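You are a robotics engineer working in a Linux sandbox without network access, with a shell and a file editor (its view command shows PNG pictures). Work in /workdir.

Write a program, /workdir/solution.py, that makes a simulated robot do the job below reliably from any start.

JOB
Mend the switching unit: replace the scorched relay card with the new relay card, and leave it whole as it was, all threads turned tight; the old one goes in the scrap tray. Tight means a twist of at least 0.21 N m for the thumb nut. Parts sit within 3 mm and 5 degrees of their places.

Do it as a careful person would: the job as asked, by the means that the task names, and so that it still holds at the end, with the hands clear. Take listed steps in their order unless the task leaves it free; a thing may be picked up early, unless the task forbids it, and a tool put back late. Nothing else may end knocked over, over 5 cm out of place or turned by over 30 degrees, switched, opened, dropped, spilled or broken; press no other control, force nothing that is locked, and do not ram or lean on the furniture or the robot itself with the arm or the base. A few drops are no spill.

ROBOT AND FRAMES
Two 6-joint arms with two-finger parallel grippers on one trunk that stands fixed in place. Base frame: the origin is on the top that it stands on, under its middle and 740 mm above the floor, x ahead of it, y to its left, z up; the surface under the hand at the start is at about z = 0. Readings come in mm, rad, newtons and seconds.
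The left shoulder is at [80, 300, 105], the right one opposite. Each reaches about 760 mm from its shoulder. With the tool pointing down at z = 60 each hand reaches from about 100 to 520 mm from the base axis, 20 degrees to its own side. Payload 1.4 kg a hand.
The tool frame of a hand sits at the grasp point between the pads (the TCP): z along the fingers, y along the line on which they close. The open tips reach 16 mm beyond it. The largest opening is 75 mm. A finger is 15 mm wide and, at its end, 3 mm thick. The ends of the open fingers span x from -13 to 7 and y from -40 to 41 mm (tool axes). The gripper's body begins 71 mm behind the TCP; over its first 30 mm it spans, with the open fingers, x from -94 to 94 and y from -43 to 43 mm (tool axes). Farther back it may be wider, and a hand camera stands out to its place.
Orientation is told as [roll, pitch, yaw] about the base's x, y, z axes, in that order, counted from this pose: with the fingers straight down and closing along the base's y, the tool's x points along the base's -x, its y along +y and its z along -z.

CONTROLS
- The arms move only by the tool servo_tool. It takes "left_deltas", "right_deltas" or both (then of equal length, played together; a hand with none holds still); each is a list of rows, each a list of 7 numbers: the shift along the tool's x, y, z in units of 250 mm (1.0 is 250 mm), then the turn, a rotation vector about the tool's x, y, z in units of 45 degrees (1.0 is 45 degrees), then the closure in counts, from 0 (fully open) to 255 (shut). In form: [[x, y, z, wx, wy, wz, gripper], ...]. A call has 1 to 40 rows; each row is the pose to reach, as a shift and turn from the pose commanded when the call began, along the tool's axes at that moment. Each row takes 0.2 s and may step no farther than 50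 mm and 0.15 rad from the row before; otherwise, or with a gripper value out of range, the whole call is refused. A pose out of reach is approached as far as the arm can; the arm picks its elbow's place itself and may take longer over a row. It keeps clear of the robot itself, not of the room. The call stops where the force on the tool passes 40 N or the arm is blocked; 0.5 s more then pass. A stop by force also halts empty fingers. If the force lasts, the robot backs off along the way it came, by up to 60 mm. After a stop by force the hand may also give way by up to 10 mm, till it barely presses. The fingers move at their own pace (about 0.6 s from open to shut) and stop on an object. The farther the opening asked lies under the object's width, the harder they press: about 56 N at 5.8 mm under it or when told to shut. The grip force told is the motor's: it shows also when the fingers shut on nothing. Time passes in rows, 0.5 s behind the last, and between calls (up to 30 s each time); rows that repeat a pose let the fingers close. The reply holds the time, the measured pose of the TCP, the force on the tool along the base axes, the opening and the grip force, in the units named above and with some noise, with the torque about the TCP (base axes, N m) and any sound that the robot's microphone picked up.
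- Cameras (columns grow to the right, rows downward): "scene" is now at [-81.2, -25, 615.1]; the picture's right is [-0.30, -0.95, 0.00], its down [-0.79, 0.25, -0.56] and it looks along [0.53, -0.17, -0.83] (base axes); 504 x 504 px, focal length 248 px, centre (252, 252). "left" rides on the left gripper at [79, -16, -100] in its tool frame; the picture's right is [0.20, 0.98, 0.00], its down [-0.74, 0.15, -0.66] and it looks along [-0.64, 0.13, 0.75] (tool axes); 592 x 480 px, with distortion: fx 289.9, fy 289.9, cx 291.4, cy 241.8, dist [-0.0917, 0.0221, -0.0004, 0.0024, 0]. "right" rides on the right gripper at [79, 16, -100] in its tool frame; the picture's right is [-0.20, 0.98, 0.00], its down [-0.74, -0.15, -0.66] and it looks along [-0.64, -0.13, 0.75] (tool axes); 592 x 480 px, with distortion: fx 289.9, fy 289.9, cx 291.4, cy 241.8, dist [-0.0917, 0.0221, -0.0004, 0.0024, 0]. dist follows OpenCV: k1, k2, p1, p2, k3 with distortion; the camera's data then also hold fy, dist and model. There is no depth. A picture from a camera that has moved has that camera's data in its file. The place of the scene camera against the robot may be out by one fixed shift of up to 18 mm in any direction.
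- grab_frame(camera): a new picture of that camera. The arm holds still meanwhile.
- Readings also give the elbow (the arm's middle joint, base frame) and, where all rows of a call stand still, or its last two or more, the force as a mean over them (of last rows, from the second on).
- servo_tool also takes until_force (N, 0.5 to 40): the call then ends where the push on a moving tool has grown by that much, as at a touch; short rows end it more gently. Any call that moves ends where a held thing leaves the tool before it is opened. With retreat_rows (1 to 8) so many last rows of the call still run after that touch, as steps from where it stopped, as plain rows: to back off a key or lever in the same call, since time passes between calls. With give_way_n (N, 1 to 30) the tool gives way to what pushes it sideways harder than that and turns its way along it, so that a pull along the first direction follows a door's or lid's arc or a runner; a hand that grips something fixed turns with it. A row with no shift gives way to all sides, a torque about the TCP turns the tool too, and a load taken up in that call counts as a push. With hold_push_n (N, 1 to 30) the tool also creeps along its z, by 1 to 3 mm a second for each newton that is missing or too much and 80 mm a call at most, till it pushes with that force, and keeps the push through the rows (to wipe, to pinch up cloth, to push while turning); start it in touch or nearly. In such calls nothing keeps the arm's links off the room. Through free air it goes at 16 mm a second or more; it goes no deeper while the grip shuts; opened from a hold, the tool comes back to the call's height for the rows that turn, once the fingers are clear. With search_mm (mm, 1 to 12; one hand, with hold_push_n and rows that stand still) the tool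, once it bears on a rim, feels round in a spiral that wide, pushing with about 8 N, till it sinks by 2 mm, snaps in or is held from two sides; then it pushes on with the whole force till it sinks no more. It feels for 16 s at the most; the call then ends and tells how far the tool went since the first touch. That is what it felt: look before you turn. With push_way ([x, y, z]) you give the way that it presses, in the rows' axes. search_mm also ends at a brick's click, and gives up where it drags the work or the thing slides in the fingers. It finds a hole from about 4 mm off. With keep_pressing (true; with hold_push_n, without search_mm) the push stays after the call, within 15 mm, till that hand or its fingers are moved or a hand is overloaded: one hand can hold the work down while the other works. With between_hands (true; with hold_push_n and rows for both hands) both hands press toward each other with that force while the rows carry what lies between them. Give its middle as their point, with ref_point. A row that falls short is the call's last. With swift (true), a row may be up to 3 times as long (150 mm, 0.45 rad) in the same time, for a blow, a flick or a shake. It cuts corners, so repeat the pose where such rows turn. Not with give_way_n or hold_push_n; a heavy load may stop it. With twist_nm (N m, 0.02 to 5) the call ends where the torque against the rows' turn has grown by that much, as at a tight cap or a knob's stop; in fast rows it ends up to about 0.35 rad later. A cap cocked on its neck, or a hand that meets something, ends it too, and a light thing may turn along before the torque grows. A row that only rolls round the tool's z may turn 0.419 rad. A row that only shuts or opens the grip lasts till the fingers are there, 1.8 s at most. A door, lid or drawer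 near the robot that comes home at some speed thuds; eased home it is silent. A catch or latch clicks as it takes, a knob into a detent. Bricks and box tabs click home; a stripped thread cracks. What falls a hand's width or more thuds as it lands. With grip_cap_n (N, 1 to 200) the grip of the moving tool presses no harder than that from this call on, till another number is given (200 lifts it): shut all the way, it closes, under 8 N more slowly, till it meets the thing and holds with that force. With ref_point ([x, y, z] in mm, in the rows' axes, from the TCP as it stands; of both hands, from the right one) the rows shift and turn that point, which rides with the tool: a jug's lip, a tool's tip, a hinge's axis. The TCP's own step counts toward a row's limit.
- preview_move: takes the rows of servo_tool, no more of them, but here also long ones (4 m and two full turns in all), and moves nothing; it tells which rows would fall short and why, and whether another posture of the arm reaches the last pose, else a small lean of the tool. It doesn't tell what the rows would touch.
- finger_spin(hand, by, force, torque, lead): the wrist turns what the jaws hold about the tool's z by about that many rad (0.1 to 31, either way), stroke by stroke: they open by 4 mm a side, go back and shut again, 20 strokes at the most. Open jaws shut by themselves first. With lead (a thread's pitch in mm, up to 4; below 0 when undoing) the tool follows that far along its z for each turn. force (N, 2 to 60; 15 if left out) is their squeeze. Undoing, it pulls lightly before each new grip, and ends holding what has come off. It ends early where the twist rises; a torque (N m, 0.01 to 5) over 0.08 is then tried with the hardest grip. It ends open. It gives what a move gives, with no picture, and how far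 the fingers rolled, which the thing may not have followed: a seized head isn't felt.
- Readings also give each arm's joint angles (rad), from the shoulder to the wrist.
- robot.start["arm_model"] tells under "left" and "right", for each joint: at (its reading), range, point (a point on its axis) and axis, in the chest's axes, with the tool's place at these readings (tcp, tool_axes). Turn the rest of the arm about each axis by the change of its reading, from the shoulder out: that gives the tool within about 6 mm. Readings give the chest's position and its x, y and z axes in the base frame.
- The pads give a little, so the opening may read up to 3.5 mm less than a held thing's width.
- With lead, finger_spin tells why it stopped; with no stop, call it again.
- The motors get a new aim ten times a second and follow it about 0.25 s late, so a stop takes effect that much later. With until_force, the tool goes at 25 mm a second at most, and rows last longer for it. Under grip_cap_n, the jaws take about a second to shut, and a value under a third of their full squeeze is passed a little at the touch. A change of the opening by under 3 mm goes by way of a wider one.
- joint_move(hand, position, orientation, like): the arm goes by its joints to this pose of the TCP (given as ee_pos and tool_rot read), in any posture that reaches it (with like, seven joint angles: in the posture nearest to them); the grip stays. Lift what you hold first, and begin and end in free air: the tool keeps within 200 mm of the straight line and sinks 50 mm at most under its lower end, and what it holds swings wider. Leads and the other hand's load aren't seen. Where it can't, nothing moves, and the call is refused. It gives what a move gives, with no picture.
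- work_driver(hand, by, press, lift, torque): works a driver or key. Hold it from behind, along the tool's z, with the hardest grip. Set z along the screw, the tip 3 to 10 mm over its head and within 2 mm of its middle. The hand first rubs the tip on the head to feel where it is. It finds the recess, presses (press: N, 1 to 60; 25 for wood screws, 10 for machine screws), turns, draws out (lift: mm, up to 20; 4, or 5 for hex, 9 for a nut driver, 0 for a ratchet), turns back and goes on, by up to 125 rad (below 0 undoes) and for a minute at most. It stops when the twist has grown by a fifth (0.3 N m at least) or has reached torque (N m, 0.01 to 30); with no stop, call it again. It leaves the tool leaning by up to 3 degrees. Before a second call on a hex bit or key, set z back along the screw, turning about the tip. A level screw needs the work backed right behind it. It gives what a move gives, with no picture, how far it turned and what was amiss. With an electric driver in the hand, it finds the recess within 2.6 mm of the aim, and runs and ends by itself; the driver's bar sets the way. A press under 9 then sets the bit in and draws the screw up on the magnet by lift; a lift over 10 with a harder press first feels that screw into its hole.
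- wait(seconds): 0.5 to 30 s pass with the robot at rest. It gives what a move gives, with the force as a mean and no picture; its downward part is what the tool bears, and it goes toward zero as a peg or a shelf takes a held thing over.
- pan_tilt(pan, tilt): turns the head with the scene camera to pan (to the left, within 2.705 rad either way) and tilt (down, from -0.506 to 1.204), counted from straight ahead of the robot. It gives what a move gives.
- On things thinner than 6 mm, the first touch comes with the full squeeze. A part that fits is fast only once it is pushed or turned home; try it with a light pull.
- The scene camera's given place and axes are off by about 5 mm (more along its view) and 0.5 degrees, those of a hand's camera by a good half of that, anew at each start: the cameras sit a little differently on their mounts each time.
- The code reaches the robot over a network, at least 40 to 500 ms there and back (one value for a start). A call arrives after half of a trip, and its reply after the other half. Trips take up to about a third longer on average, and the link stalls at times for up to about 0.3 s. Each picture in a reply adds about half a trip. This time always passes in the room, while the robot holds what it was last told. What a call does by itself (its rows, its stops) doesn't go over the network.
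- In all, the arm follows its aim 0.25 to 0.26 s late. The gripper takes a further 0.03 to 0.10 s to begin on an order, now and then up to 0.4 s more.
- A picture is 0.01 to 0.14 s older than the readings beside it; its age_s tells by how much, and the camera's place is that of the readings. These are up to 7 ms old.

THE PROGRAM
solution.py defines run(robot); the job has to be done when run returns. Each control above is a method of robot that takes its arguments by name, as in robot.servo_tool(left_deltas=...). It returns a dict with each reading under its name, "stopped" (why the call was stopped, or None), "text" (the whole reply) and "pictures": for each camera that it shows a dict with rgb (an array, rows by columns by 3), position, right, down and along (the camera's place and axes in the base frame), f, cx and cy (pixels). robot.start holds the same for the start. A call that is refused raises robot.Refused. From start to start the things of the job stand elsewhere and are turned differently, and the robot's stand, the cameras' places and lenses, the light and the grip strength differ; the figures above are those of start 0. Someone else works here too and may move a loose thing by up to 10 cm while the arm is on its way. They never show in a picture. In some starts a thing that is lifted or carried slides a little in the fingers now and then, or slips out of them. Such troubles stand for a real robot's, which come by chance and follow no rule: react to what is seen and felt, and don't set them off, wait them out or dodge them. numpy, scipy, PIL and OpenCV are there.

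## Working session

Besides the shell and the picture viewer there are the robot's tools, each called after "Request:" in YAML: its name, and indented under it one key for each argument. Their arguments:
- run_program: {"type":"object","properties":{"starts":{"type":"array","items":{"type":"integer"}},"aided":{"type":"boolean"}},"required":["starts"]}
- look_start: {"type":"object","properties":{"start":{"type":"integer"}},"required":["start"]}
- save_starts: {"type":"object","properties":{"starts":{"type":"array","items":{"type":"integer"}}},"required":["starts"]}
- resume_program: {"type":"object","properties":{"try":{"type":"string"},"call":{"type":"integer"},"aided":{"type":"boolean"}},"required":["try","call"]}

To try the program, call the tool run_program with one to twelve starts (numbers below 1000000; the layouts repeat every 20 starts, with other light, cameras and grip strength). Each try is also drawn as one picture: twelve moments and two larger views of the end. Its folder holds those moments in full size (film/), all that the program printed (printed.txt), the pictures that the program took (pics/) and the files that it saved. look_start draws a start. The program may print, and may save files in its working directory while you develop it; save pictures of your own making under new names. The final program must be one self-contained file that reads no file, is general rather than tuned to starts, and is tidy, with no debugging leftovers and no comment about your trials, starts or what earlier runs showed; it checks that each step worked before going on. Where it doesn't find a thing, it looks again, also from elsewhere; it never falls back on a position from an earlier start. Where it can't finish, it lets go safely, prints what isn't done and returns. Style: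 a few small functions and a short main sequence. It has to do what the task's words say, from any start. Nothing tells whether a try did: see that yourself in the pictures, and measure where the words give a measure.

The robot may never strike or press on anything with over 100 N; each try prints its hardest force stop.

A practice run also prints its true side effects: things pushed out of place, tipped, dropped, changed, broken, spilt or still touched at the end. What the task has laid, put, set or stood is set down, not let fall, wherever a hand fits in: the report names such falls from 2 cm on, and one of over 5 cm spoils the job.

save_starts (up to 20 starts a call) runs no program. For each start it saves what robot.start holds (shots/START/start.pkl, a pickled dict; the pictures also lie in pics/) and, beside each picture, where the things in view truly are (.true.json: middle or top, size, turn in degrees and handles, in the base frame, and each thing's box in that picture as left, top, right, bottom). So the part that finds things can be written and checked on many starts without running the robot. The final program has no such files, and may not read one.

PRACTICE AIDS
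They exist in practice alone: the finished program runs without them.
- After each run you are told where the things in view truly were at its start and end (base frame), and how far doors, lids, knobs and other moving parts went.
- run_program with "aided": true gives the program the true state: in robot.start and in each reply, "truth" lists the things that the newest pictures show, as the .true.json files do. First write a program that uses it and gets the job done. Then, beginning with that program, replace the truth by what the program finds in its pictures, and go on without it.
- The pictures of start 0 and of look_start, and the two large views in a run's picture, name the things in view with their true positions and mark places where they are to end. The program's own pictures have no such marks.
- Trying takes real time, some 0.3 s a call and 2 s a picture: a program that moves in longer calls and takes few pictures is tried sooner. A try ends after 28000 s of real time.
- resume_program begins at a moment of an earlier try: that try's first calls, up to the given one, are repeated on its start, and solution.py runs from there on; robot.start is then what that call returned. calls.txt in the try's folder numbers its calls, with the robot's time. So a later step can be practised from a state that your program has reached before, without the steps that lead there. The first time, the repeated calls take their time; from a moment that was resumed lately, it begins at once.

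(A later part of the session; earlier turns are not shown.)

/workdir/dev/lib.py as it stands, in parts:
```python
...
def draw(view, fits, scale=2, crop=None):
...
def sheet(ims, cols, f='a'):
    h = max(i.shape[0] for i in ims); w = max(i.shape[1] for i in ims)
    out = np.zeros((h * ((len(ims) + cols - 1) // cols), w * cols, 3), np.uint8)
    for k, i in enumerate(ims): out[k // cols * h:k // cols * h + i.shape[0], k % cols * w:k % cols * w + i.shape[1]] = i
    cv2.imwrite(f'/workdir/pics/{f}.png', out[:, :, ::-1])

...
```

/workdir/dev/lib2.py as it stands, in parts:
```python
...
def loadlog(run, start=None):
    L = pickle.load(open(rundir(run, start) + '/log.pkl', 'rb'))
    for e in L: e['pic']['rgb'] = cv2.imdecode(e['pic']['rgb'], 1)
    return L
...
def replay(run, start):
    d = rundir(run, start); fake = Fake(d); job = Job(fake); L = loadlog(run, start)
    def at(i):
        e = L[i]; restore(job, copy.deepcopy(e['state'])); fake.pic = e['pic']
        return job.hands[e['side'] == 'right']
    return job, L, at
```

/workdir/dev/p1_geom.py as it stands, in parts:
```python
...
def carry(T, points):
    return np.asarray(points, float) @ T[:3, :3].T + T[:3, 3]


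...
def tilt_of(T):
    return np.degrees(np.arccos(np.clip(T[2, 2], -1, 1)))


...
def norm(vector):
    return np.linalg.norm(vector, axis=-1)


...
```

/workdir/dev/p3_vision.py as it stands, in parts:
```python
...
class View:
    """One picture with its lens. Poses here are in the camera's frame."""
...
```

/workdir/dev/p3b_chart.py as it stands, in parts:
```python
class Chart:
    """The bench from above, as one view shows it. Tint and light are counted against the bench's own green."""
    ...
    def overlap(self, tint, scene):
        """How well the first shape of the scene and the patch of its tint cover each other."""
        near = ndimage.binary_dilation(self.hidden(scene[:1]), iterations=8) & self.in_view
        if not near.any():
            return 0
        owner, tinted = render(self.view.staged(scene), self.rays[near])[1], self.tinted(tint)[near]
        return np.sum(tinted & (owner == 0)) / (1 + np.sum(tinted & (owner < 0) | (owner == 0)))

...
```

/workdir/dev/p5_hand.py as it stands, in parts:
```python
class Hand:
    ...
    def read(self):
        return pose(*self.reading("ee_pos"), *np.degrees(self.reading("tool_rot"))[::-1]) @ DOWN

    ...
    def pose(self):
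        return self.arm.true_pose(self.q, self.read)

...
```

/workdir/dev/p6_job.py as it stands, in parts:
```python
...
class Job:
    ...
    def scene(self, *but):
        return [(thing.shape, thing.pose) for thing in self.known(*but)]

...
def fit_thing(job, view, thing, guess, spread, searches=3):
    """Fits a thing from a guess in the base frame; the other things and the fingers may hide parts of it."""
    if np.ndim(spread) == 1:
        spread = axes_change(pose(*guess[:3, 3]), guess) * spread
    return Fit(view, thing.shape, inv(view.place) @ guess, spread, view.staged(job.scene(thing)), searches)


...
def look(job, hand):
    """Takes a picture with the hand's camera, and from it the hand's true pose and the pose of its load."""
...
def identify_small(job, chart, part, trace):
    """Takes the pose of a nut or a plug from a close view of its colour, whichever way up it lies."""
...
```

```bash
cd /workdir/dev; sed -n 330,740p p6_job.py
```

```text
        _, hand, grip, _, _ = feasible(part, best_plan(job, part, part.pose, [part.pose]))
    job.rest(but=hand)
    hand.width = 75
    hand.travel(part.pose @ grip)
    hand.go(raised(part.pose @ grip, 50), within=5)
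    guesses = [part.pose @ pose(yaw=yaw) for yaw in ((0, 180) if part.period == 360 else (0,))]
    return sight(job, look(job, hand), part, [1.5, 1.5, 1, 1, 1, 1] if job.seated(part) else [7, 7, 4, 6, 6, 7], guesses, 0.6)


def pick(job, part, goals):
    """Takes the part up, unless it is held already, so that it can be brought to one of the goals."""
    if job.holder(part):
        return feasible(part, best_plan(job, part, part.pose, goals))
    if part.lost or not close_look(job, part, goals):
        recover(job, part)
    plan = best_plan(job, part, part.pose, goals)
    if plan.cost > HARD and goals[0][2, 3] > 0 and not job.seated(part):
        lay_aside(job, part, goals)
        plan = best_plan(job, part, part.pose, goals)
    take_hold(job, part, feasible(part, plan))
    return plan


def reach_round(job, part, plan):
    """Brings the open fingers to both sides of the part, with a last look on the way."""
    _, hand, grip, width, _ = plan
    job.rest(but=hand)
    hand.width = min(75, width + 18)
    over = part.pose @ grip
    over[2, 3] = carry(part.pose, part.shape.corners)[:, 2].max() + TIP + 7
    if norm(gap(hand.pose, over) * [1, 1, 0, 1, 1, 1]) > 30:
        hand.travel(over)
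    hand.go(over, within=1.5)
    if not sight(job, look(job, hand), part, [1, 1, 0.7, 0.7, 0.7, 1] if job.seated(part) else [2.5, 2.5, 1.5, 2, 2, 2.5]):
        part.lose("is no longer where it was")
    deeper = 3 * (part is job.guard and job.seated(part))  # the guard is thin, and on its pillars there is room under it
    hand.go(raised(part.pose @ grip, -deeper), within=1, pace=8)


def take_hold(job, part, plan):
    """Shuts the fingers on the part, which centres it between them, and lifts it slowly till it is free."""
    _, hand, grip, width, _ = plan
    reach_round(job, part, plan)
    hand.jaws(0)
    try:
        if abs(hand.reading("opening") - width) > 4:
            hand.fail(f"did not get hold of the {part.name}")
        hand.load, hand.hold = part, twist(untwist(inv(hand.pose) @ part.pose @ grip) * [1, 0, 1, 0, 1, 0]) @ inv(grip)
        hand.follow_load()
        if not look(job, hand).shows_load:
            part.lose("does not lie right between the fingers")
        hand.go(raised(hand.pose, part.entry + 10), within=5, pace=5)
    except Trouble:
        let_go(hand)
        raise


def let_go(hand):
    hand.load = None
    hand.jaws(hand.reading("opening") + 16)
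    hand.pass_through(raised(hand.pose, 30), pace=15)


def hover(job, hand, goal):
    """Holds the load over the goal, and looks how it lies in the fingers now."""
    if norm(hand.load.offset(goal) * [1, 1, 0, 1, 1, 1]) > 20:
        hand.travel(goal @ inv(hand.hold))
    hand.go(raised(goal, 38) @ inv(hand.hold), within=5)
    look(job, hand)


def lower(hand, goal):
    """Lowers the load till it rests on what is under it, and lets go."""
    part = hand.load
    hand.go(raised(goal, 7) @ inv(hand.hold), within=2, pace=10)
    for _ in range(3):
        before = part.pose[2, 3]
        hand.move(raised(goal, -10) @ inv(hand.hold), pace=2.5, until_force=6)
        if part.pose[2, 3] < goal[2, 3] + 1.5 or part.pose[2, 3] > before - 1:
            break
    let_go(hand)


def set_down(job, hand, goal):
    """Stands the load at the goal, and sees that it stays there."""
    part = hand.load
    hover(job, hand, goal)
    lower(hand, goal)
    if not sight(job, look(job, hand), part, [3, 3, 2, 2, 2, 3], [pose(*part.pose[:2, 3], goal[2, 3], yaw_of(part.pose))]):
        part.lose("did not stay where it was put")


def lay_aside(job, part, goals=None):
    if not job.holder(part):
        if part.lost:
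            recover(job, part)
        survey(job)
    choose_spot(job, part, goals)
    if part.round and job.seated(part):
        unscrew(job, part)
    plan = pick(job, part, part.alike(part.spot))
    set_down(job, plan.hand, plan.goal)


def check_tray(job, hand, over):
    hand.travel(over)
    tray, view = job.tray, look(job, hand)
    sight(job, view, tray, [6, 6, 1, 0.01, 0.01, 3], [tray.pose @ pose(y=y) for y in (0, -10, 10)])
    if Chart(view).overlap(tray.tint, [(tray.shape, tray.pose)] + job.scene(tray)) < 0.7:
        raise Trouble("the scrap tray is no longer where it was")


def scrap(job, card):
    find(job, job.tray)
    beds = job.tray.alike(raised(job.tray.pose, TRAY_FLOOR))
    if job.seated(card) and close_look(job, card, beds) and abs(card.offset(job.home(card))[5]) > 90:
        job.new_card.seat = card.seat = card.seat @ pose(yaw=180)
    _, hand, _, _, goal = pick(job, card, beds)
    bed = inv(job.tray.pose) @ goal
    check_tray(job, hand, goal @ inv(hand.hold))
    set_down(job, hand, job.tray.pose @ bed)
    check_tray(job, hand, hand.pose)


def line_up(job, hand, goal):
    """Brings the load to just over its seat, by what the camera shows of both."""
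    part = hand.load
    if norm(part.offset(goal)[:2]) > 10:
        hand.travel(goal @ inv(hand.hold))
    for height in (12, 0, 0, 0):
        hand.go(raised(goal, part.entry + height) @ inv(hand.hold), within=3 if height else 0.7)
        view = look(job, hand)
        if not (view.shows_unit and view.shows_load):
            hand.fail(f"does not see both the {part.name} and its seat")
        if not height and norm(part.offset(goal) * [1, 1, 0, 0.3, 0.3, 1]) < 0.8:
            break


def press_home(job, hand, goal):
    """Lowers the load into its seat; where it catches on a rim, it is eased round till it sinks. Tells whether it is in."""
    part, hand.heard = hand.load, ""
    depth = 13 if part in job.plugs else 5
    hand.move(raised(goal, -depth) @ inv(hand.hold), pace=3)
    look(job, hand)
    if part.proud(goal) > 1.5 and "snap" not in hand.heard:
        middle = moved(hand.read, -part.offset(goal)[:2])
        hand.play([moved(middle, (2 + k / 5) * np.array([np.cos(k), np.sin(k)])) for k in range(14)] + [middle])
    hand.play([raised(hand.read, depth + part.offset(goal)[2] - 1)])
    look(job, hand)
    return "snap" in hand.heard if part in job.plugs else part.proud(goal) < 2.6


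def put_in(job, part, short=0):
    """Brings the part into its seat, or to so far short of it."""
    home = job.home(part)
    _, hand, _, _, goal = pick(job, part, part.alike(home) if part.round else [home])
    for _ in range(4):
        line_up(job, hand, goal)
        if press_home(job, hand, raised(goal, short)):
            break
    else:
        hand.fail(f"cannot get the {part.name} into its seat")
    let_go(hand)
    if not sight(job, look(job, hand), part, [0.7, 0.7, 1.5, 2, 2, 2], [raised(goal, short), part.pose]):
        part.lose("did not stay in its seat")
    if part.proud(goal) > short + 2.8 or norm(part.offset(goal) * [1, 1, 0, 0, 0, 0.6]) > 2.8:
        raise Trouble(f"the {part.name} does not sit right")


# ---------------------------------------------------------------- parts that were moved or have fallen

def landing(job, part, source, point):
    """Where a small thing rests that lies on the line from the source to a point of the bench."""
    ray = (point - source) / source[2]
    fall = min(source[2], *[shape.cast(carry(inv(T), source), ray[None] @ T[:3, :3])[0][0] for shape, T in job.scene(part)])
    return pose(*(source + (fall - 10) * ray)[:2], source[2] - fall, yaw_of(part.pose))


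def traces(job, chart, part, near):
    """Where the chart hints at the part, nearest first."""
    if part is job.guard:
        score, where = chart.veil(part.shape, job.scene(part))
        return [where] if score > 0.45 else []
    lookalikes = [(thing.shape, thing.pose) for thing in job.known(part) if thing.tint == part.tint or thing is job.leaflet]
    found = [landing(job, part, chart.view.place[:3, 3], patch) for patch in chart.patches(part.tint, lookalikes)]
    return sorted(found, key=lambda T: norm(T[:2, 3] - near[:2, 3]))[:4]


def identify_guard(job, chart, guard, trace):
    guesses = [trace @ pose(x, y, 0, yaw) for x in (0, -20, 20) for y in (0, -25, 25) for yaw in (0, 180)]
    return sight(job, chart.view, guard, [10, 10, 6, 7, 7, 9], guesses, 0.7)


def identify_card(job, chart, card, trace):
    """Takes the card's pose from a close view of its sound relays, whether it lies flat or is propped up."""
    attitudes = [pose()] + [pose(**{axis: tilt}) for axis in ("pitch", "roll") for tilt in (-25, 25)]
    guesses = [T @ pose(y=19 * (card is job.old_card)) for spot in traces(job, chart, card, trace)[:1]
               for attitude in attitudes for T in card.stood(spot, attitude, 30)]
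    return guesses and sight(job, chart.view, card, [7, 7, 7, 8, 8, 9], guesses, 0.55)


def identify_small(job, chart, part, trace):
    """Takes the pose of a nut or a plug from a close view of its colour, whichever way up it lies."""
    found = []
    for spot in traces(job, chart, part, trace)[:1]:
        for attitude in (pose(), pose(pitch=90), pose(pitch=180), pose(roll=90)):
            for guess in part.stood(spot, attitude, 30):
                fit = fit_thing(job, chart.view, part, guess, [5, 5, 2.5, 3, 3, 10])
                overlap = chart.overlap(part.tint, [(part.shape, chart.view.place @ fit.pose)] + job.scene(part))
                found += [(fit.quality + overlap, chart.view.place @ fit.pose)] * bool(min(fit.quality, overlap) > 0.5)
    if found:
        part.pose = max(found, key=first)[1]
    return bool(found)


def search(job, part):
    """Looks closely wherever a picture hints at the part. The clear guard may also lie unseen on the unit."""
    identify = {None: identify_guard, ORANGE_TINT: identify_card}.get(part.tint, identify_small)
    last = part.pose
    unseen = [landing(job, part, raised(last, 10)[:3, 3], last[:3, 3] * (1, 1, 0)), job.home(part)] * (part is job.guard)
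    for chart in charts(job, part):
        for trace in traces(job, chart, part, last) + unseen:
            if (close := look_at(job, part, trace, 80)) and identify(job, close, part, trace):
                part.pose = min(part.alike(part.pose), key=lambda T: norm(gap(T, last)[3:]))
                return
        unseen = []
    part.lose("is nowhere to be seen")


def turn_over(job, part):
    """Turns a tipped part most of a quarter turn toward upright, or else takes it to where there is room for that."""
    def turned(T, spots):
        turns = [T @ twist([0, 0, 0, x, y, 0]) for x, y in ((72, 0), (-72, 0), (0, 72), (0, -72))]
        return [goal for R in turns if tilt_of(R) < tilt_of(T) - 50 for spot in spots for goal in part.stood(spot, R, 45)]

    survey(job)
    spots = list(free_spots(job, part))[:30:3]
    plan = best_plan(job, part, part.pose, turned(part.pose, spots))
    if plan.cost > HARD:
        roomy = [T for spot in spots for T in part.stood(spot, part.pose, 45) if best_plan(job, part, T, turned(T, [spot])).cost < HARD]
        plan = min(plan, best_plan(job, part, part.pose, roomy), key=first)
    take_hold(job, part, feasible(part, plan))
    hover(job, plan.hand, plan.goal)
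    lower(plan.hand, plan.goal)


def draw_clear(job, guard):
    """If the fingers have no room beside the guard, slides it sideways with their tips. Tells whether it did."""
    plans = [best_plan(job, guard, T, [T]) for T in (guard.pose @ pose(x) for x in (0, -45, 45))]
    costs = [plan.cost + crowding(job, guard, carry(raised(plan.goal, 8), guard.footprint)) for plan in plans]
    if guard.pose[2, 3] > 5 or min(costs) > min(costs[0] - 15, HOPELESS):
        return False
    _, hand, grip, _, goal = plans[np.argmin(costs)]
    press = moved(grip, -carry(grip, (0, 0, TIP)))
    job.rest(but=hand)
    hand.width = 10
    hand.travel(guard.pose @ press)
    hand.go(raised(guard.pose @ press, 14), within=2)
    hand.pass_through(guard.pose @ press, goal @ press, raised(goal @ press, 45), pace=4)
    return True


def recover(job, part):
    """Finds the part again, and sees to it that it stands upright and can be gripped."""
    part.lost = True
    for _ in range(5):
        search(job, part)
        if part.tipped:
            turn_over(job, part)
        elif not (part is job.guard and draw_clear(job, part)):
            part.lost = False
            return
    part.lose("cannot be got at")


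# ---------------------------------------------------------------- thumb nuts

THREAD, END, LEAD = 7.3, 105, 1.25 * 210 / 360  # a nut's travel, half a stroke in degrees and its travel in a stroke
TIGHT, WRIST_FRICTION = 0.21, 0.14  # N m


def on_nut(job, hand, nut, rise, turn):
    """The tool's pose on a nut that stands so far over its seat, turned so far from the middle of the wrist's range."""
    home = job.home(nut)
    return pose(*home[:2, 3], home[2, 3] + rise + NUT_GRIP + TIP, hand.arm.bearing(home) + turn) @ DOWN


def swing(job, hand, nut, rises, turns, step=21):
    """Read poses for a turn about the nut's axis."""
    count = int(np.ceil(abs(turns[1] - turns[0]) / step)) + 1
    return [hand.arm.read_pose(hand.arm.solve(on_nut(job, hand, nut, rise, turn))[0])
            for rise, turn in zip(np.linspace(*rises, count), np.linspace(*turns, count))][1:]


def swing_back(job, hand, nut, rise, pull, turn):
    """Eases off the pull along the stud, opens the fingers and turns back for the next stroke."""
    back = swing(job, hand, nut, (rise - pull,) * 2, (wrapped(yaw_of(hand.pose) - hand.arm.bearing(nut.pose)), turn))
    hand.play([raised(hand.read, -pull)] * 2 + back, [0, 48] + [48] * len(back), swift=True)


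def rise_of(job, hand, nut, turns):
    """How far the nut stands over its seat, as seen from the sides given."""
    job.rest(but=hand)
    hand.width = 48
    hand.travel(on_nut(job, hand, nut, 0, turns[0]))
    for turn in turns:
        hand.go(on_nut(job, hand, nut, 25, turn), within=4)
        if not sight(job, look(job, hand), nut, [0.7, 0.7, 4, 2, 2, 0.01], [raised(job.home(nut), THREAD / 2)]):
            nut.lose("is not on its stud")
    return max(0, nut.offset(job.home(nut))[2])


def grip_nut(job, hand, nut, rise, turn):
    hand.go(on_nut(job, hand, nut, rise, turn), within=1.5)
    hand.jaws(0)
    if abs(hand.reading("opening") - 28.5) > 4:
        let_go(hand)
        raise Trouble(f"the fingers did not get hold of the {nut.name}")


def unscrew(job, nut):
    """Turns the nut, stroke by stroke, till a light pull lifts it off its stud."""
    hand = job.nearest_hand(nut.pose)
    rise = rise_of(job, hand, nut, (END, -END))
    for _ in range(20):
        grip_nut(job, hand, nut, rise, -END)
        hand.play(swing(job, hand, nut, (rise, rise + LEAD), (-END, END)), swift=True, twist_nm=2 * TIGHT if rise > 4 else 2)
        rise, pull, before = min(rise + LEAD, THREAD + 0.5), 0, hand.pose[2, 3]
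        if rise > THREAD:
            hand.play([raised(hand.read, height) for height in (5, 10, 15)])
            pull = 15 - (hand.pose[2, 3] - before)
            if pull < 7:
                hand.load, hand.hold = nut, inv(pose(z=NUT_GRIP + TIP) @ DOWN)
                return hand.go(on_nut(job, hand, nut, 28, END), within=4, pace=5)
        swing_back(job, hand, nut, rise, pull, -END)
    raise Trouble(f"the {nut.name} does not come off")


def bears_twist(hand):
    """Whether the gripped nut stands up to more than the twist that counts as tight."""
    hand.play([moved(hand.read, [0, 0, 0, 0, 0, -turn]) for turn in (4, 8, 8, 8)])
    return hand.reading("moment")[2] > TIGHT + WRIST_FRICTION


def screw_on(job, nut):
    """Sets the nut on its stud and turns it down, pressing lightly at first and slowly at the end, till it is tight."""
    if not job.seated(nut):
        put_in(job, nut, short=THREAD)
    hand, tight = job.nearest_hand(nut.pose), False
    rise = rise_of(job, hand, nut, (-END, END))
    for _ in range(15):
        grip_nut(job, hand, nut, rise, END)
        press, swift = 3 * (rise > THREAD - 1.5), rise > 1.8
        stroke = swing(job, hand, nut, (rise - press, rise - press - LEAD), (END, -END), 21 if swift else 7)
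        if hand.play(stroke, swift=swift, twist_nm=2 * TIGHT) and (tight := bears_twist(hand)):
            break
        rise = max(rise - LEAD, 0)
        swing_back(job, hand, nut, rise, -press, END)
    let_go(hand)
    if rise_of(job, hand, nut, (-60, 60)) > 1.5 or not tight:
        if tight:
            unscrew(job, nut)
        raise Trouble(f"the {nut.name} is not down tight")


# ---------------------------------------------------------------- the job

def steps_of(job):
    return [("finding the unit, the tray and the new card", find_things),
            *[(f"finding the {hand.side} hand's bearings", get_bearings, hand) for hand in job.hands],
            ("finding room for the guard", choose_spot, job.guard),
            *[(f"taking off the {part.name}", lay_aside, part) for part in (*job.nuts, job.guard, *job.plugs)],
            ("scrapping the scorched relay card", scrap, job.old_card),
            *[(f"putting in the {part.name}", put_in, part) for part in (job.new_card, *job.plugs, job.guard)],
            *[(f"screwing on the {nut.name}", screw_on, nut) for nut in job.nuts]]


def clear_hands(job):
    for hand in job.hands:
        if part := hand.load:
            choose_spot(job, part)
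            goals = part.stood(part.spot, part.pose, 45) if part.tipped else part.alike(part.spot)
            set_down(job, hand, pick(job, part, goals).goal)
    job.rest()


def persist(job, step, *what):
    """Does a step, starting it anew after a mishap, every other time with empty hands. Tells whether it is done."""
    for failures in range(8):
        try:
            if failures in (2, 4, 6):
                clear_hands(job)
            step(job, *what)
            return True
        except (Trouble, job.robot.Refused) as trouble:
            print(f"Mishap: {trouble}.")
    return False


def run(robot):
    job = Job(robot)
    steps = steps_of(job)
    while steps and persist(job, *steps[0][1:]):
        steps.pop(0)
    persist(job, clear_hands)
    print("Not done: " + "; ".join(step[0] for step in steps) if steps else "The switching unit is mended.")
```

```bash
cd /workdir/dev; cat harness.py lib2.py mkany.py t38.py ev.sh tr.sh show.py sub.py
```

```text
# ======== development harness
import pickle, time, glob, traceback, sys
np.set_printoptions(precision=1, suppress=True, linewidth=220, legacy='1.25')
class Dev: log = []; calls = 0; job = None; out = None; truth = []; states = {}; t0 = time.time(); fits = []; step = None; drops = []; rng = np.random.default_rng()
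def note(*a): print(*a, file=Dev.out, flush=True)
def short(T): return np.r_[T[:3, 3], Rotation.from_matrix(T[:3, :3]).as_euler('xyz', degrees=True)]
class Spy:
    def __init__(s, robot): s.robot, s.start, s.Refused = robot, robot.start, robot.Refused
    def __getattr__(s, name):
        def call(**kw):
            key = next((k for k in kw if k.endswith('_deltas')), None); load = key and Dev.job.hands[key[0] == 'r'].load
            if load and Dev.step in Dev.drops and 'travel' in [f.name for f in traceback.extract_stack()] and len(kw[key]) > 3:
                Dev.drops.remove(Dev.step); rows = kw[key]; k = Dev.rng.integers(0, len(rows) - 2); rows = rows[:k + 4]
                for row in rows[k:]: row[6] = 0
                s.robot.servo_tool(**{key: rows}); s.robot.wait(seconds=1); Dev.calls += 2
                kw = {key: [[0] * 6 + [255]]}; note('!!!! DROP', load.name, k)
            r = getattr(s.robot, name)(**kw); Dev.calls += 1
            if r.get('truth'): Dev.truth = r['truth']
            stack = '<'.join(f.name for f in traceback.extract_stack()[-2:-6:-1] if f.name not in ('play', 'run', 'step', 'wrapped_step'))
            if name == 'grab_frame':
                pic = r['pictures'][kw['camera']]; Dev.fits = []
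                Dev.log.append(dict(tag=stack, side=kw['camera'], pic={**pic, 'rgb': cv2.imencode('.png', np.asarray(pic['rgb']))[1]}, state=state(Dev.job), truth=r.get('truth'), fits=Dev.fits))
                note(f'{Dev.calls} PIC {len(Dev.log) - 1} {kw["camera"]} {stack}')
            elif name == 'servo_tool':
                k = 'left' if 'left_deltas' in kw else 'right'; h = Dev.job.hands[k == 'right']; old = h.reply; h.reply = r
                note(Dev.calls, 't%.0f' % r['time'], k[0].upper(), stack, len(kw[k + '_deltas']), short(h.pose @ inv(DOWN)), 'F', r[k + '_wrist_force'], 'Mz', r[k + '_moment'][2], 'op', r[k + '_opening'], r.get('heard') or '', (r['stopped'] or '')[:150], *[l[:200] for l in r['text'].splitlines() if 'short' in l or 'reach' in l]); h.reply = old
            else: note(Dev.calls, name, r.get('heard') or '')
            return r
        return call
def state(job):
    import copy
    return copy.deepcopy(dict(calls=Dev.calls, things={t.name: {k: v for k, v in vars(t).items() if k in ('pose', 'spot', 'lost', 'seat')} for t in job.things},
        hands=[{**{k: v for k, v in vars(h).items() if k in ('mount', 'width', 'resting', 'hold', 'mishaps')}, 'reply': {k: v for k, v in h.reply.items() if k not in ('pictures', 'truth')}} for h in job.hands],
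        loads=[h.load and h.load.name for h in job.hands], arms=[vars(h.arm) for h in job.hands]))
def restore(job, st):
    for t in job.things: vars(t).update(st['things'].get(t.name, {}))
    for h, a, b, l in zip(job.hands, st['hands'], st['arms'], st['loads']):
        vars(h).update(a); vars(h.arm).update(b); h.load = next((t for t in job.things if t.name == l), None)
_fit_thing = fit_thing
def fit_thing(job, view, thing, guess, spread, *a, **k):
    f = _fit_thing(job, view, thing, guess, spread, *a, **k); P = view.place @ f.pose
    if any(x.name.startswith('identify') for x in traceback.extract_stack()): return f
    if hasattr(f, 'debug'): Dev.fits.append(f.debug)
    if thing is job.unit:
        m = view.foreground[0][1] if view.foreground else np.eye(4)
        note('     unit q%.2f n%d' % (f.quality, f.count), 'innov', gap(view.place @ m, guess @ inv(f.pose) @ m))
    else:
        rel = short(inv(job.unit.pose) @ P); tr = ''
        if Dev.centre is not None:
            c = carry(inv(job.unit.pose) @ P, [0, 0, thing.shape.corners[:, 2].max() / 2])
            ts = [(np.array(t['centre']) - Dev.centre, t['yaw'] + 90, t['tilt']) for t in Dev.truth if 'centre' in t and t['name'].split()[-1] == thing.name.split()[-1]]
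            if ts: t = min(ts, key=lambda t: norm(t[0] - c)); tr = f'err {c - t[0]} true yaw {t[1]} tilt {t[2]}'
        note('     %s q%.2f n%d' % (thing.name, f.quality, f.count), rel, 'd', gap(guess, P), tr)
    return f
_best_plan, _search = best_plan, search
def best_plan(job, part, start, goals):
    p = _best_plan(job, part, start, goals)
    if traceback.extract_stack()[-2].name in ('pick', 'turn_over') and p.hand and start is part.pose: note('     plan', part.name, round(p.cost, 1), p.hand.side, short(p.grip @ inv(DOWN)), short(p.goal))
    return p
def search(job, part, *a):
    note('!!!! SEARCH', part.name); return _search(job, part, *a)
_overlap = Chart.overlap
def _wrap_identify(f):
    def ident(job, chart, part, trace):
        ok = f(job, chart, part, trace); note('     identify', bool(ok), 'trace', short(inv(job.unit.pose) @ trace)[:3], Dev.centre is not None and [(np.array(t['centre']) - Dev.centre, t['yaw'], t['tilt']) for t in Dev.truth if 'centre' in t and t['name'].split()[-1] == part.name.split()[-1]])
        if ok: _note_fit(job, chart.view, part)
        return ok
    return ident
identify_guard, identify_card, identify_small = map(_wrap_identify, (identify_guard, identify_card, identify_small))
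def _note_fit(job, view, part): fit_thing(job, view, part, part.pose, [.3] * 6)
def overlap(self, *a):
    o = _overlap(self, *a)
    if traceback.extract_stack()[-2].name == 'check_tray': note('     overlap %.2f' % o)
    return o
Chart.overlap = overlap
_go = Hand.go
def go(self, target, within=0.8, pace=15):
    _go(self, target, within, pace); m = gap(self.pose, target)
    if norm(m) >= within and norm(m[:3]) > 2.5: note('     GOMISS %.1f' % norm(m[:3]), m)
go.__code__ = go.__code__.replace(co_name='step'); Hand.go = go
_steps_of, _run = steps_of, run
def steps_of(job):
    Dev.job = job; steps = _steps_of(job); first = 0
    if CFG.get('resume'):
        d = '/workdir/runs/%03d_start%d' % CFG['resume'][:2]; first = CFG['resume'][2]
        st = pickle.load(open(d + '/states.pkl', 'rb'))[first] if 'pic' not in CFG else pickle.load(open(d + '/log.pkl', 'rb'))[CFG['pic']]['state']; restore(job, st); Dev.calls = st['calls']
    def wrap(i, f):
        def wrapped_step(job, *a):
            Dev.step = i
            if i not in Dev.states:
                Dev.states[i] = state(job); pickle.dump(Dev.states, open('states.pkl', 'wb'))
            note(f'==== step {i} {f.__name__} {getattr(a[0], "name", "") if a else ""} call {Dev.calls} real {time.time() - Dev.t0:.0f} cpu {time.process_time():.0f}')
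            try: return f(job, *a)
            except (Trouble, job.robot.Refused) as t: note('!!!! TROUBLE', t); raise
        wrapped_step.__name__ = f.__name__
        return wrapped_step
    if 'extra' in globals(): steps = extra(job, steps)
    return [tuple(wrap(i, x) if callable(x) else x for x in s) for i, s in enumerate(steps)][first:CFG.get('stop')] + [tuple(wrap(CFG.get('stop') or len(steps), lambda job, *a: None) if callable(x) else x for x in steps[0])]
def run(robot):
    Dev.out = open('dev.txt', 'w'); spy = Spy(robot)
    if 'any' in CFG: CFG.update(min(CFG['any'], key=lambda c: abs(c['t'] - robot.start['time'])))
    Dev.drops = list(CFG.get('drops', [])) + [Dev.rng.choice(c) for c in CFG.get('anydrop', [])]
    if CFG.get('resume'): spy.start = pickle.load(open('/workdir/runs/%03d_start%d/start.pkl' % CFG['resume'][:2], 'rb'))
    pickle.dump(dict(spy.start), open('start.pkl', 'wb'))
    Dev.centre = next((np.r_[t['centre'][:2], 0] for t in spy.start.get('truth', []) if t['name'] == 'clear guard'), None)
    try: _run(spy)
    except Exception:
        note(traceback.format_exc()); print(traceback.format_exc()[-120:])
        for c in ('left', 'right', 'scene'): spy.grab_frame(camera=c)
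    finally:
        pickle.dump(Dev.log, open('log.pkl', 'wb')); print('calls', Dev.calls, 'pics', len(Dev.log), 'real %.0f cpu %.0f' % (time.time() - Dev.t0, time.process_time()), 'last step', max(Dev.states, default=None))
import os, pickle, glob, json, sys, time
os.environ['OMP_NUM_THREADS']=os.environ['OPENBLAS_NUM_THREADS']='1'
_d = os.path.dirname(os.path.abspath(__file__))
for _f in sorted(glob.glob(_d+'/p[0-9]*.py'), key=lambda f: f.replace('_', ' ')):
    exec(compile(open(_f).read(), _f, 'exec'))
np.set_printoptions(precision=2, suppress=True, linewidth=200, legacy='1.25')
_s=open(_d+'/lib.py').read()
exec(_s[_s.index('def readpose'):_s.index('def bundle')]); exec(_s[_s.index('def loadlog'):])
def things(s):
    T={}
    for c in ('scene','left','right'):
        for t in json.load(open(f'/workdir/shots/{s}/pics/000_{c}.true.json'))['things']:
            if 'centre' in t: T[t['name']]=t
    return T

def rundir(run, start=None): return glob.glob(f'/workdir/runs/{run:03d}_start{"*" if start is None else start}')[0]
def loadlog(run, start=None):
    L = pickle.load(open(rundir(run, start) + '/log.pkl', 'rb'))
    for e in L: e['pic']['rgb'] = cv2.imdecode(e['pic']['rgb'], 1)
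    return L
class Dbg:
    def __init__(s, d): s.debug = d
import copy
_h=open(_d+'/harness.py').read(); exec(_h[_h.index('def restore'):_h.index('_fit_thing =')])
def short(T): return np.r_[T[:3, 3], Rotation.from_matrix(T[:3, :3]).as_euler('xyz', degrees=True)]
class Fake:
    Refused = KeyError
    def __init__(s, d): s.start = pickle.load(open(d + '/start.pkl', 'rb'))
    def grab_frame(s, camera): return {'pictures': {camera: s.pic}}
def replay(run, start):
    d = rundir(run, start); fake = Fake(d); job = Job(fake); L = loadlog(run, start)
    def at(i):
        e = L[i]; restore(job, copy.deepcopy(e['state'])); fake.pic = e['pic']
        return job.hands[e['side'] == 'right']
    return job, L, at
# mkany.py run step stop start:pic ...
import sys,subprocess,re
run,step,stop=map(int,sys.argv[1:4]); cfg=[]
for a in sys.argv[4:]:
    s,p=map(int,a.split(':')); d='/workdir/runs/%03d_start%d/'%(run,s)
    n=int(re.search(r'(\d+) PIC %d '%p,open(d+'dev.txt').read())[1]); t=float(open(d+'calls.txt').read().splitlines()[n-1].split()[1])
    cfg.append(dict(t=t,resume=(run,s,step),pic=p,stop=stop)); print(s,'call',n,'t',t)
subprocess.run(['sh','mk.sh','any=%r'%cfg])
from lib2 import *
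for s in map(int,sys.argv[1:]):
    job,L,at=replay(30,s)
    c0=next(np.r_[t['centre'][:2],0] for t in job.robot.start['truth'] if t['name']=='clear guard')
    for name,tn,part in (('scorched relay card','scorched relay card',job.old_card),('new relay card','relay card',job.new_card)):
        idx=[i for i,e in enumerate(L) if 'search' in e['tag'] and e['state']['things'][name]['lost']][:3]
        for i in idx:
            h=at(i)
            for x in job.hands: x.resting=True
            t=next((t for t in L[i]['truth'] if t['name']==tn),None)
            if not t: continue
            p=carry(job.unit.pose,np.array(t['centre'])-c0)
            if L[i]['side']=='scene':
                ch=survey(job); print(s,i,name,'true',p.round(),t['yaw']+90,t['tilt'],'traces',[T[:3,3].round() for T in traces(job,ch,part,part.pose)])
            else:
                t0=time.process_time(); ch=Chart(look(job,h)); ok=identify_card(job,ch,part,pose(*p))
                f=fit_thing(job,ch.view,part,part.pose,[.3]*6)
                print('     ',i,ok,'%.2f'%f.quality,(carry(part.pose,[0,0,11.5])-p).round(),short(part.pose)[3:].round(),'%.0fs'%(time.process_time()-t0),flush=True)
# ev.sh run start from-pattern lines : events only
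echo "#### $1 $2"; awk "/$3/{p=1} p" /workdir/runs/$1_start$2/dev.txt | grep -v "unit q\| rest \| go [0-9]* \[.*op [0-9.]* *$\|<go [0-9]* \[.*op [0-9.]* *$\|travel [0-9]* \[.*op [0-9.]* *$\|let_go\|==== " | sed 's/  */ /g; s/move<pass_through<//; s/\[ /[/g; s/array(//g; s/ F \[[^]]*\] Mz [-0-9.]*//; s/<search<.*//; s/<pick<.*//; s/-0\. /0 /g; s/\. / /g; s/\.,/,/g' | cut -c1-170 | head -$4
# tr.sh run start lines
echo "#### $1 $2"; grep -m${4:-1} -B$3 TROUBLE /workdir/runs/$1_start$2/dev.txt | sed 's/  */ /g; s/move<pass_through<//; s/\[ /[/g' | cut -c1-180
from lib2 import *
# show.py run start idx... [s=scale] [nofit]
a=sys.argv[1:]; L=loadlog(int(a[0]),int(a[1])); sc=float(next((x[2:] for x in a if x.startswith('s=')),1))
crop=next(([int(v) for v in x[2:].split(',')] for x in a if x.startswith('c=')),None)
idx=[int(x) for x in a[2:] if x.lstrip('-').isdigit()]
ims=[draw(View(L[i]['pic']),[] if 'nofit' in a else [Dbg(d) for d in L[i]['fits']],sc,crop) for i in idx]
for im,i in zip(ims,idx): cv2.putText(im,str(i),(5,18),0,0.6,(255,255,0),2)
sheet(ims,min(len(ims),int(next((x[2:] for x in a if x.startswith('n=')),2))))
def sub(f,a,b):
    f='/workdir/dev/'+f; s=open(f).read(); assert s.count(a)==1,(f,a,s.count(a)); open(f,'w').write(s.replace(a,b))
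def between(f,a,b,new):
    f='/workdir/dev/'+f; s=open(f).read(); i=s.index(a); j=s.index(b,i) if b else len(s); open(f,'w').write(s[:i]+new+s[j:])
```

```bash
cd /workdir/dev; cat > t40.py <<'E'
from lib2 import *
run=int(sys.argv[1])
for s in map(int,sys.argv[2:]):
    job,L,at=replay(run,s)
    c0=next(np.r_[t['centre'][:2],0] for t in job.robot.start['truth'] if t['name']=='clear guard')
    for part in (*job.nuts,*job.plugs):
        idx=[i for i,e in enumerate(L) if 'look_at<search' in e['tag'] and e['state']['things'][part.name]['lost']][:3]
        for i in idx:
            h=at(i)
            ts=[t for t in L[i]['truth'] if 'centre' in t and t['name'].split()[-1]==part.name.split()[-1]]
            if not ts: continue
            ch=Chart(look(job,h))
            others=[o for o in (*job.nuts,*job.plugs) if o is not part]
            ps=[(carry(job.unit.pose,np.array(t['centre'])-c0),t) for t in ts]
            p,t=max(ps,key=lambda e:min(norm(e[0]-carry(o.pose,o.middle)) for o in others))
            t0=time.process_time(); ok=identify_small(job,ch,part,pose(*p))
            f=fit_thing(job,ch.view,part,part.pose,[.3]*6)
            ov=ch.overlap(part.tint,[(part.shape,part.pose)]+job.scene(part))
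            print(s,i,part.name,'true z %.0f tilt %s |'%(p[2],t['tilt']),ok,'q%.2f ov%.2f'%(f.quality,ov),(carry(part.pose,[0,0,part.shape.corners[:,2].max()/2])-p).round(),'tilt %.0f'%tilt_of(part.pose),'%.0fs'%(time.process_time()-t0),flush=True)
E
(timeout 550 python3 t40.py 36 200 189 188 190 191 192 > o0 2>&1 &  timeout 550 python3 t40.py 36 193 194 195 196 197 198 > o1 2>&1; wait); cat o0 o1
```

```text
200 13 left thumb nut true z 88 tilt 28 | True q0.49 ov0.78 [ 4.  2. -9.] tilt 179 3s
200 17 left thumb nut true z 88 tilt 28 | False q0.48 ov0.76 [ 4.  2. -9.] tilt 179 3s
200 19 left thumb nut true z 88 tilt 28 | False q0.42 ov0.78 [ 4.  2. -9.] tilt 179 3s
189 30 left link plug true z 43 tilt 90 | True q0.61 ov0.93 [-3. -5. -6.] tilt 179 4s
189 33 left link plug true z 43 tilt 90 | True q0.65 ov0.93 [-3. -5. -6.] tilt 180 4s
189 36 left link plug true z 43 tilt 90 | True q0.62 ov0.92 [-3. -5. -6.] tilt 179 4s
188 58 left link plug true z 13 tilt 0 | True q0.73 ov0.85 [ 0. -0. -0.] tilt 0 4s
190 56 left link plug true z 13 tilt 0 | True q0.88 ov0.87 [ 0. -1. -0.] tilt 1 4s
190 60 left link plug true z 12 tilt 90 | False q0.00 ov0.00 [-135.  -48.  108.] tilt 0 4s
190 61 left link plug true z 12 tilt 90 | True q0.75 ov0.88 [-0. -0.  1.] tilt 180 4s
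191 30 left link plug true z 51 tilt 0 | False q0.00 ov0.00 [ 66. -17.  70.] tilt 1 4s
191 31 left link plug true z 51 tilt 0 | True q0.74 ov0.77 [-1. -2.  5.] tilt 179 4s
191 32 left link plug true z 51 tilt 0 | False q0.00 ov0.00 [ 66. -17.  70.] tilt 1 4s
192 90 left thumb nut true z 8 tilt 0 | True q1.00 ov0.84 [ 1. -0. -1.] tilt 0 3s
193 94 left thumb nut true z 8 tilt 0 | True q1.00 ov0.83 [ 0. -0. -1.] tilt 0 3s
194 36 right link plug true z 12 tilt 90 | True q0.77 ov0.96 [ 1.  1. -0.] tilt 90 4s
194 42 right link plug true z 12 tilt 90 | True q0.78 ov0.94 [ 1.  1. -0.] tilt 90 4s
194 48 right link plug true z 12 tilt 90 | True q0.80 ov0.93 [-1.  1. -0.] tilt 90 4s
195 88 left thumb nut true z 8 tilt 0 | True q0.99 ov0.82 [ 0. -0. -1.] tilt 0 3s
196 18 right thumb nut true z 8 tilt 180 | True q0.66 ov0.94 [ 6. -9. -1.] tilt 180 4s
196 22 right thumb nut true z 8 tilt 180 | True q0.68 ov0.91 [ 0.  0. -1.] tilt 180 3s
196 28 right thumb nut true z 8 tilt 0 | True q1.00 ov0.82 [ 2.  1. -0.] tilt 0 3s
197 13 left thumb nut true z 86 tilt 0 | True q0.87 ov0.81 [-1.  3.  5.] tilt 1 3s
198 97 right thumb nut true z 8 tilt 0 | True q0.97 ov0.85 [ 1.  0. -1.] tilt 0 3s
198 64 right link plug true z 13 tilt 0 | True q0.87 ov0.89 [ 3. -0. -1.] tilt 1 4s
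```

```bash
cd /workdir/dev; grep -n "def sheet" -A8 lib.py; grep -n "def draw" -A14 lib.py; cat > t41.py <<'E'
from lib2 import *
ims=[]
for s,i in ((200,13),(189,30),(190,61),(191,31)):
    L=loadlog(36,s); ims.append(draw(View(L[i]['pic']),[],1,None))
sheet(ims,2)
E
python3 t41.py; sh ev.sh 036 190 DROP 40; sh ev.sh 036 191 DROP 30
```

```text
21:def sheet(ims, cols, f='a'):
22-    h = max(i.shape[0] for i in ims); w = max(i.shape[1] for i in ims)
23-    out = np.zeros((h * ((len(ims) + cols - 1) // cols), w * cols, 3), np.uint8)
24-    for k, i in enumerate(ims): out[k // cols * h:k // cols * h + i.shape[0], k % cols * w:k % cols * w + i.shape[1]] = i
25-    cv2.imwrite(f'/workdir/pics/{f}.png', out[:, :, ::-1])
26-
27-def bundle(items, build, names, P, prior_sd=2.0):
28-    """items: dicts(view, T, others, arg, guess, spread). One Gauss-Newton step on the shape parameters."""
29-    H = np.eye(len(names)) / prior_sd ** 2; b = np.zeros(len(names)); allr = []
11:def draw(view, fits, scale=2, crop=None):
12-    im = cv2.resize(view.rgb, None, fx=scale, fy=scale, interpolation=cv2.INTER_CUBIC)
13-    for f in fits:
14-        if not hasattr(f, 'debug'): continue
15-        _, pix, nrm, off, found, w = f.debug
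16-        for p, o, ok in zip(pix, off, found):
17-            c = (0, 255, 255) if ok and abs(o) < 1 else (255, 0, 255)
18-            cv2.circle(im, tuple(np.rint(((p + .5) * scale - .5) * 16).astype(int)), 16, c, -1, cv2.LINE_AA, 4)
19-    if crop: im = im[int(crop[1]*scale):int(crop[3]*scale), int(crop[0]*scale):int(crop[2]*scale)]
20-    return np.ascontiguousarray(im)
21-def sheet(ims, cols, f='a'):
22-    h = max(i.shape[0] for i in ims); w = max(i.shape[1] for i in ims)
23-    out = np.zeros((h * ((len(ims) + cols - 1) // cols), w * cols, 3), np.uint8)
24-    for k, i in enumerate(ims): out[k // cols * h:k // cols * h + i.shape[0], k % cols * w:k % cols * w + i.shape[1]] = i
25-    cv2.imwrite(f'/workdir/pics/{f}.png', out[:, :, ::-1])
#### 036 190
!!!! DROP left link plug 10
!!!! TROUBLE the left link plug slipped out of the fingers
!!!! SEARCH left link plug
303 t582 L rest 22 [250.8 425.8 170.3 0.4 -1.9 33.4] op 0.1 
304 PIC 59 scene survey<charts
307 PIC 60 left look<look_at
 identify False trace [-31.1 23.7 37.1] [([122, 168, 12.]), -86.0, 90), ([37, -271, 13.]), -90.0, 0)]
310 PIC 61 left look<look_at
 identify True trace [126 171.8 0 ] [([122, 168, 12.]), -86.0, 90), ([37, -271, 13.]), -90.0, 0)]
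 left link plug q0.75 n60 [122 167.8 25.9 -179.8 0.4 3.7] d [0 0 0 0 0 0.] err [-0.1 -0.2 0.9] true yaw 4.0 tilt 90
311 t609 L rest 17 [250.6 427.8 168.7 0 -1.5 33.8] op 74.8 
312 PIC 62 scene survey<turn_over<recover<pick
 plan left link plug 4.1 left [0 8.1 4.5 180 -36 90 ] [311.5 214.6 25.8 107.8 -0.3 153.9]
316 PIC 63 left look<reach_round<take_hold<turn_over
 left link plug q0.42 n26 [119.6 168.1 26.3 179.8 -0.6 -176.5] d [-2.4 0.3 0.4 0 0.3 -0.1] err [-2.6 0.1 1.3] true yaw 4.0 tilt 90
 left link plug q0.52 n35 [119.8 168.5 28.7 179.8 0.4 -176.4] d [-2.2 0.7 2.8 0.1 -0.8 -0.1] err [-2.1 0.5 3.6] true yaw 4.0 tilt 90
!!!! TROUBLE the left link plug is no longer where it was
317 t626 L rest 19 [255.5 426.1 167.6 -0.2 -1.7 33.5] op 41.0 
!!!! SEARCH left link plug
318 PIC 64 scene survey<charts
321 PIC 65 left look<look_at
 identify True trace [126.3 171.9 0 ] [([122, 168, 12.]), -86.0, 90), ([37, -271, 13.]), -90.0, 0)]
 left link plug q0.78 n61 [121.5 167.7 26 -179.7 0.4 4.2] d [0 0 0 0 0 0.] err [-0.6 -0.3 0.9] true yaw 4.0 tilt 90
322 t643 L rest 17 [253.9 427 165.9 0.5 -1.8 32.9] op 75.0 
323 PIC 66 scene survey<turn_over<recover<pick
 plan left link plug 4.2 left [0 8.1 4.5 180 -36 90 ] [311.6 214.5 25.7 107.7 -0.4 154.4]
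327 PIC 67 left look<reach_round<take_hold<turn_over
 left link plug q0.37 n23 [119.5 168.1 26.3 179.7 -0.5 -176.2] d [-2 0.5 0.4 0 0.2 -0.4] err [-2.6 0.2 1.3] true yaw 4.0 tilt 90
 left link plug q0.44 n30 [119.5 168.2 29.2 179.9 2.7 -175.9] d [-2 0.5 3.2 0.1 -3 0 ] err [-1.9 0.2 4.1] true yaw 4.0 tilt 90
!!!! TROUBLE the left link plug is no longer where it was
!!!! SEARCH left link plug
328 t660 L rest 19 [253.1 427.7 168.8 -0.4 -1.7 33.5] op 40.8 
329 PIC 68 scene survey<charts
332 PIC 69 left look<look_at
 identify True trace [125.6 172 0 ] [([122, 168, 12.]), -86.0, 90), ([37, -271, 13.]), -90.0, 0)]
 left link plug q0.79 n62 [121.3 167.7 26.1 -179.7 0.4 4.7] d [0 0 0 0 0 0.] err [-0.8 -0.2 1.1] true yaw 4.0 tilt 90
333 t676 L rest 17 [254.3 428.9 166.6 0.4 -1.7 32.4] op 75.1 
334 PIC 70 scene survey<turn_over<recover<pick
 plan left link plug 4.3 left [8.1 0 4.5 180 36 180 ] [374.6 242.7 18.7 179 -72.4 -99.1]
338 PIC 71 left look<reach_round<take_hold<turn_over
#### 036 191
!!!! DROP left link plug 1
!!!! TROUBLE the left link plug slipped out of the fingers
!!!! SEARCH left link plug
204 t423 R rest 25 [214.3 -472 167.8 0.4 -1.5 -47.3] op 0.0 
205 PIC 29 scene survey<charts
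208 PIC 30 right look<look_at
 identify False trace [-1.6 48.2 37.3] [([0, 52, 51.]), -90.0, 0), ([0, -52, 50.]), -90.0, 0)]
211 PIC 31 right look<look_at
 identify False trace [-27.7 -35.7 37.3] [([0, 52, 51.]), -90.0, 0), ([0, -52, 50.]), -90.0, 0)]
212 t452 R rest 31 [213.9 -470.2 168.4 0.1 -1.4 -47.2] op 74.4 
215 PIC 32 left look<look_at
 identify False trace [-71 175.1 7.3] [([0, 52, 51.]), -90.0, 0), ([0, -52, 50.]), -90.0, 0)]
218 PIC 33 left look<look_at
 identify False trace [-8.1 236.8 7.3] [([0, 52, 51.]), -90.0, 0), ([0, -52, 50.]), -90.0, 0)]
219 t479 L rest 24 [290.6 286.7 167 -0.2 -0.3 -4.1] op 75.2 
222 PIC 34 right look<look_at<charts<search
225 PIC 35 right look<look_at
 identify False trace [5.2 53 25.1] [([0, 52, 51.]), -90.0, 0), ([0, -52, 50.]), -90.0, 0)]
226 t505 R rest 22 [214.8 -469.4 164.7 0.3 -1.1 -47.8] op 74.4 
229 PIC 36 left look<look_at
 identify True trace [-9.8 33.9 37.3] [([0, 52, 51.]), -90.0, 0), ([0, -52, 50.]), -90.0, 0)]
 left link plug q0.93 n125 [1.3 53.8 35.5 0.8 -0.2 0 ] d [0 0 0 0 0 0.] err [1.3 1.6 -2.5] true yaw 0.0 tilt 0
230 t521 L rest 22 [291.3 286 169.7 0.3 -0.3 -3.4] op 75.2 
231 PIC 37 scene survey<lay_aside<persist
234 PIC 38 right look<close_look
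 left link plug q0.76 n106 [0.6 54.4 36 0.8 -0.5 -0.1] d [-0.7 0.6 0.5 0 -0.2 0 ] err [0.5 2.2 -2 ] true yaw 0.0 tilt 0
 plan left link plug 3.6 right [0 -3.6 28.8 0 -14 90 ] [360 -72 0 0 0 0.5]
236 PIC 39 right look<reach_round<take_hold<pick
 left link plug q0.79 n112 [0.6 54.6 36.3 0.8 -0.4 -0.1] d [0 0.2 0.3 0 0 0 ] err [0.5 2.4 -1.7] true yaw 0.0 tilt 0
238 t534 R jaws<take_hold<pick 1 [251.4 -45 64.4 -0.5 -14.8 90.4] op 23.1 
```

View /workdir/pics/a.png

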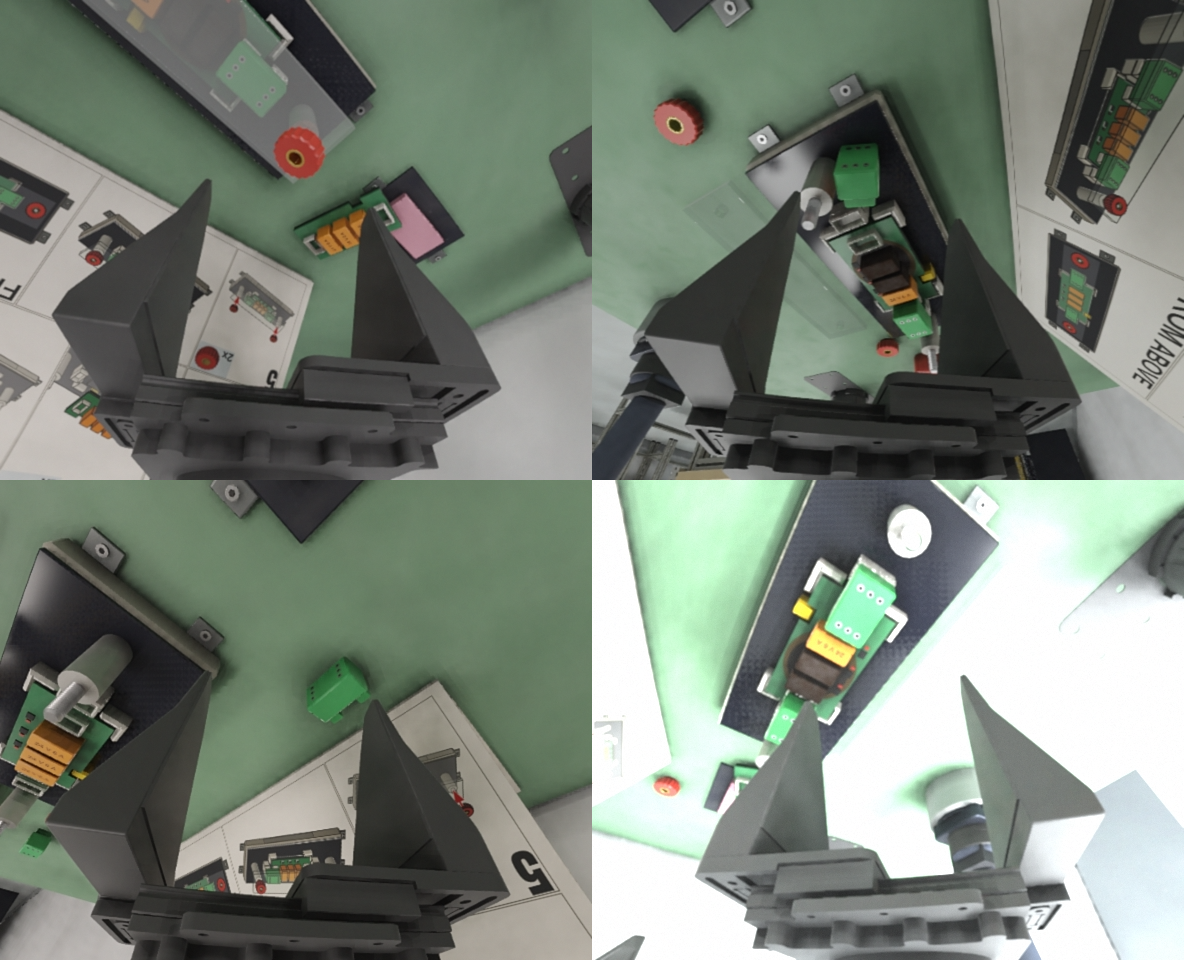

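```bash
cd /workdir/runs; python3 - <<'E'
import glob,re,collections,os
c=collections.Counter(); n=0; other=collections.Counter()
for d in sorted(glob.glob('0*_start*')):
    f=d+'/dev.txt'
    if os.path.exists(f):
        t=open(f).read()
        if '==== step 0' not in t: continue
        n+=1; drop=False; anydrop=False
        for l in t.splitlines():
            if l.startswith('!!!! DROP'): drop=anydrop=True
            elif 'TROUBLE' in l and 'slipped' in l:
                if not drop: c[re.sub('left |right ','',l[13:])]+=1; print(d,l[13:])
                drop=False
            elif 'TROUBLE' in l and not anydrop and d[:3]>='024': other[(d,l[13:])]+=1
    else:
        n+=1
        for l in open(d+'/printed.txt'):
            if 'slipped' in l: c[re.sub('left |right ','',l[8:].strip(' .\n'))]+=1; print(d,l.strip())
print(n,c); print(*other.items(),sep='\n')
E
```

```text
017_start7 the guard slipped out of the fingers
020_start118 the guard slipped out of the fingers
021_start124 the guard slipped out of the fingers
023_start130 the guard slipped out of the fingers
023_start133 the guard slipped out of the fingers
024_start143 the right thumb nut slipped out of the fingers
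024_start144 the left thumb nut slipped out of the fingers
024_start144 the left thumb nut slipped out of the fingers
024_start144 the left thumb nut slipped out of the fingers
024_start144 the left thumb nut slipped out of the fingers
030_start159 the guard slipped out of the fingers
030_start161 the guard slipped out of the fingers
031_start164 Mishap: the guard slipped out of the fingers.
031_start165 Mishap: the scorched relay card slipped out of the fingers.
031_start168 Mishap: the new relay card slipped out of the fingers.
031_start172 Mishap: the new relay card slipped out of the fingers.
031_start172 Mishap: the guard slipped out of the fingers.
035_start178 the guard slipped out of the fingers
036_start191 the new relay card slipped out of the fingers
036_start191 the guard slipped out of the fingers
166 Counter({'the guard slipped out of the fingers': 11, 'the thumb nut slipped out of the fingers': 5, 'the new relay card slipped out of the fingers': 3, 'the scorched relay card slipped out of the fingers': 1})
(('024_start144', 'the right hand cannot get the right link plug into its seat'), 2)
(('024_start145', 'the left hand did not get to its place'), 1)
(('024_start145', 'the left hand was held up on its way'), 1)
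(('036_start195', 'the left hand did not get hold of the new relay card'), 1)
```

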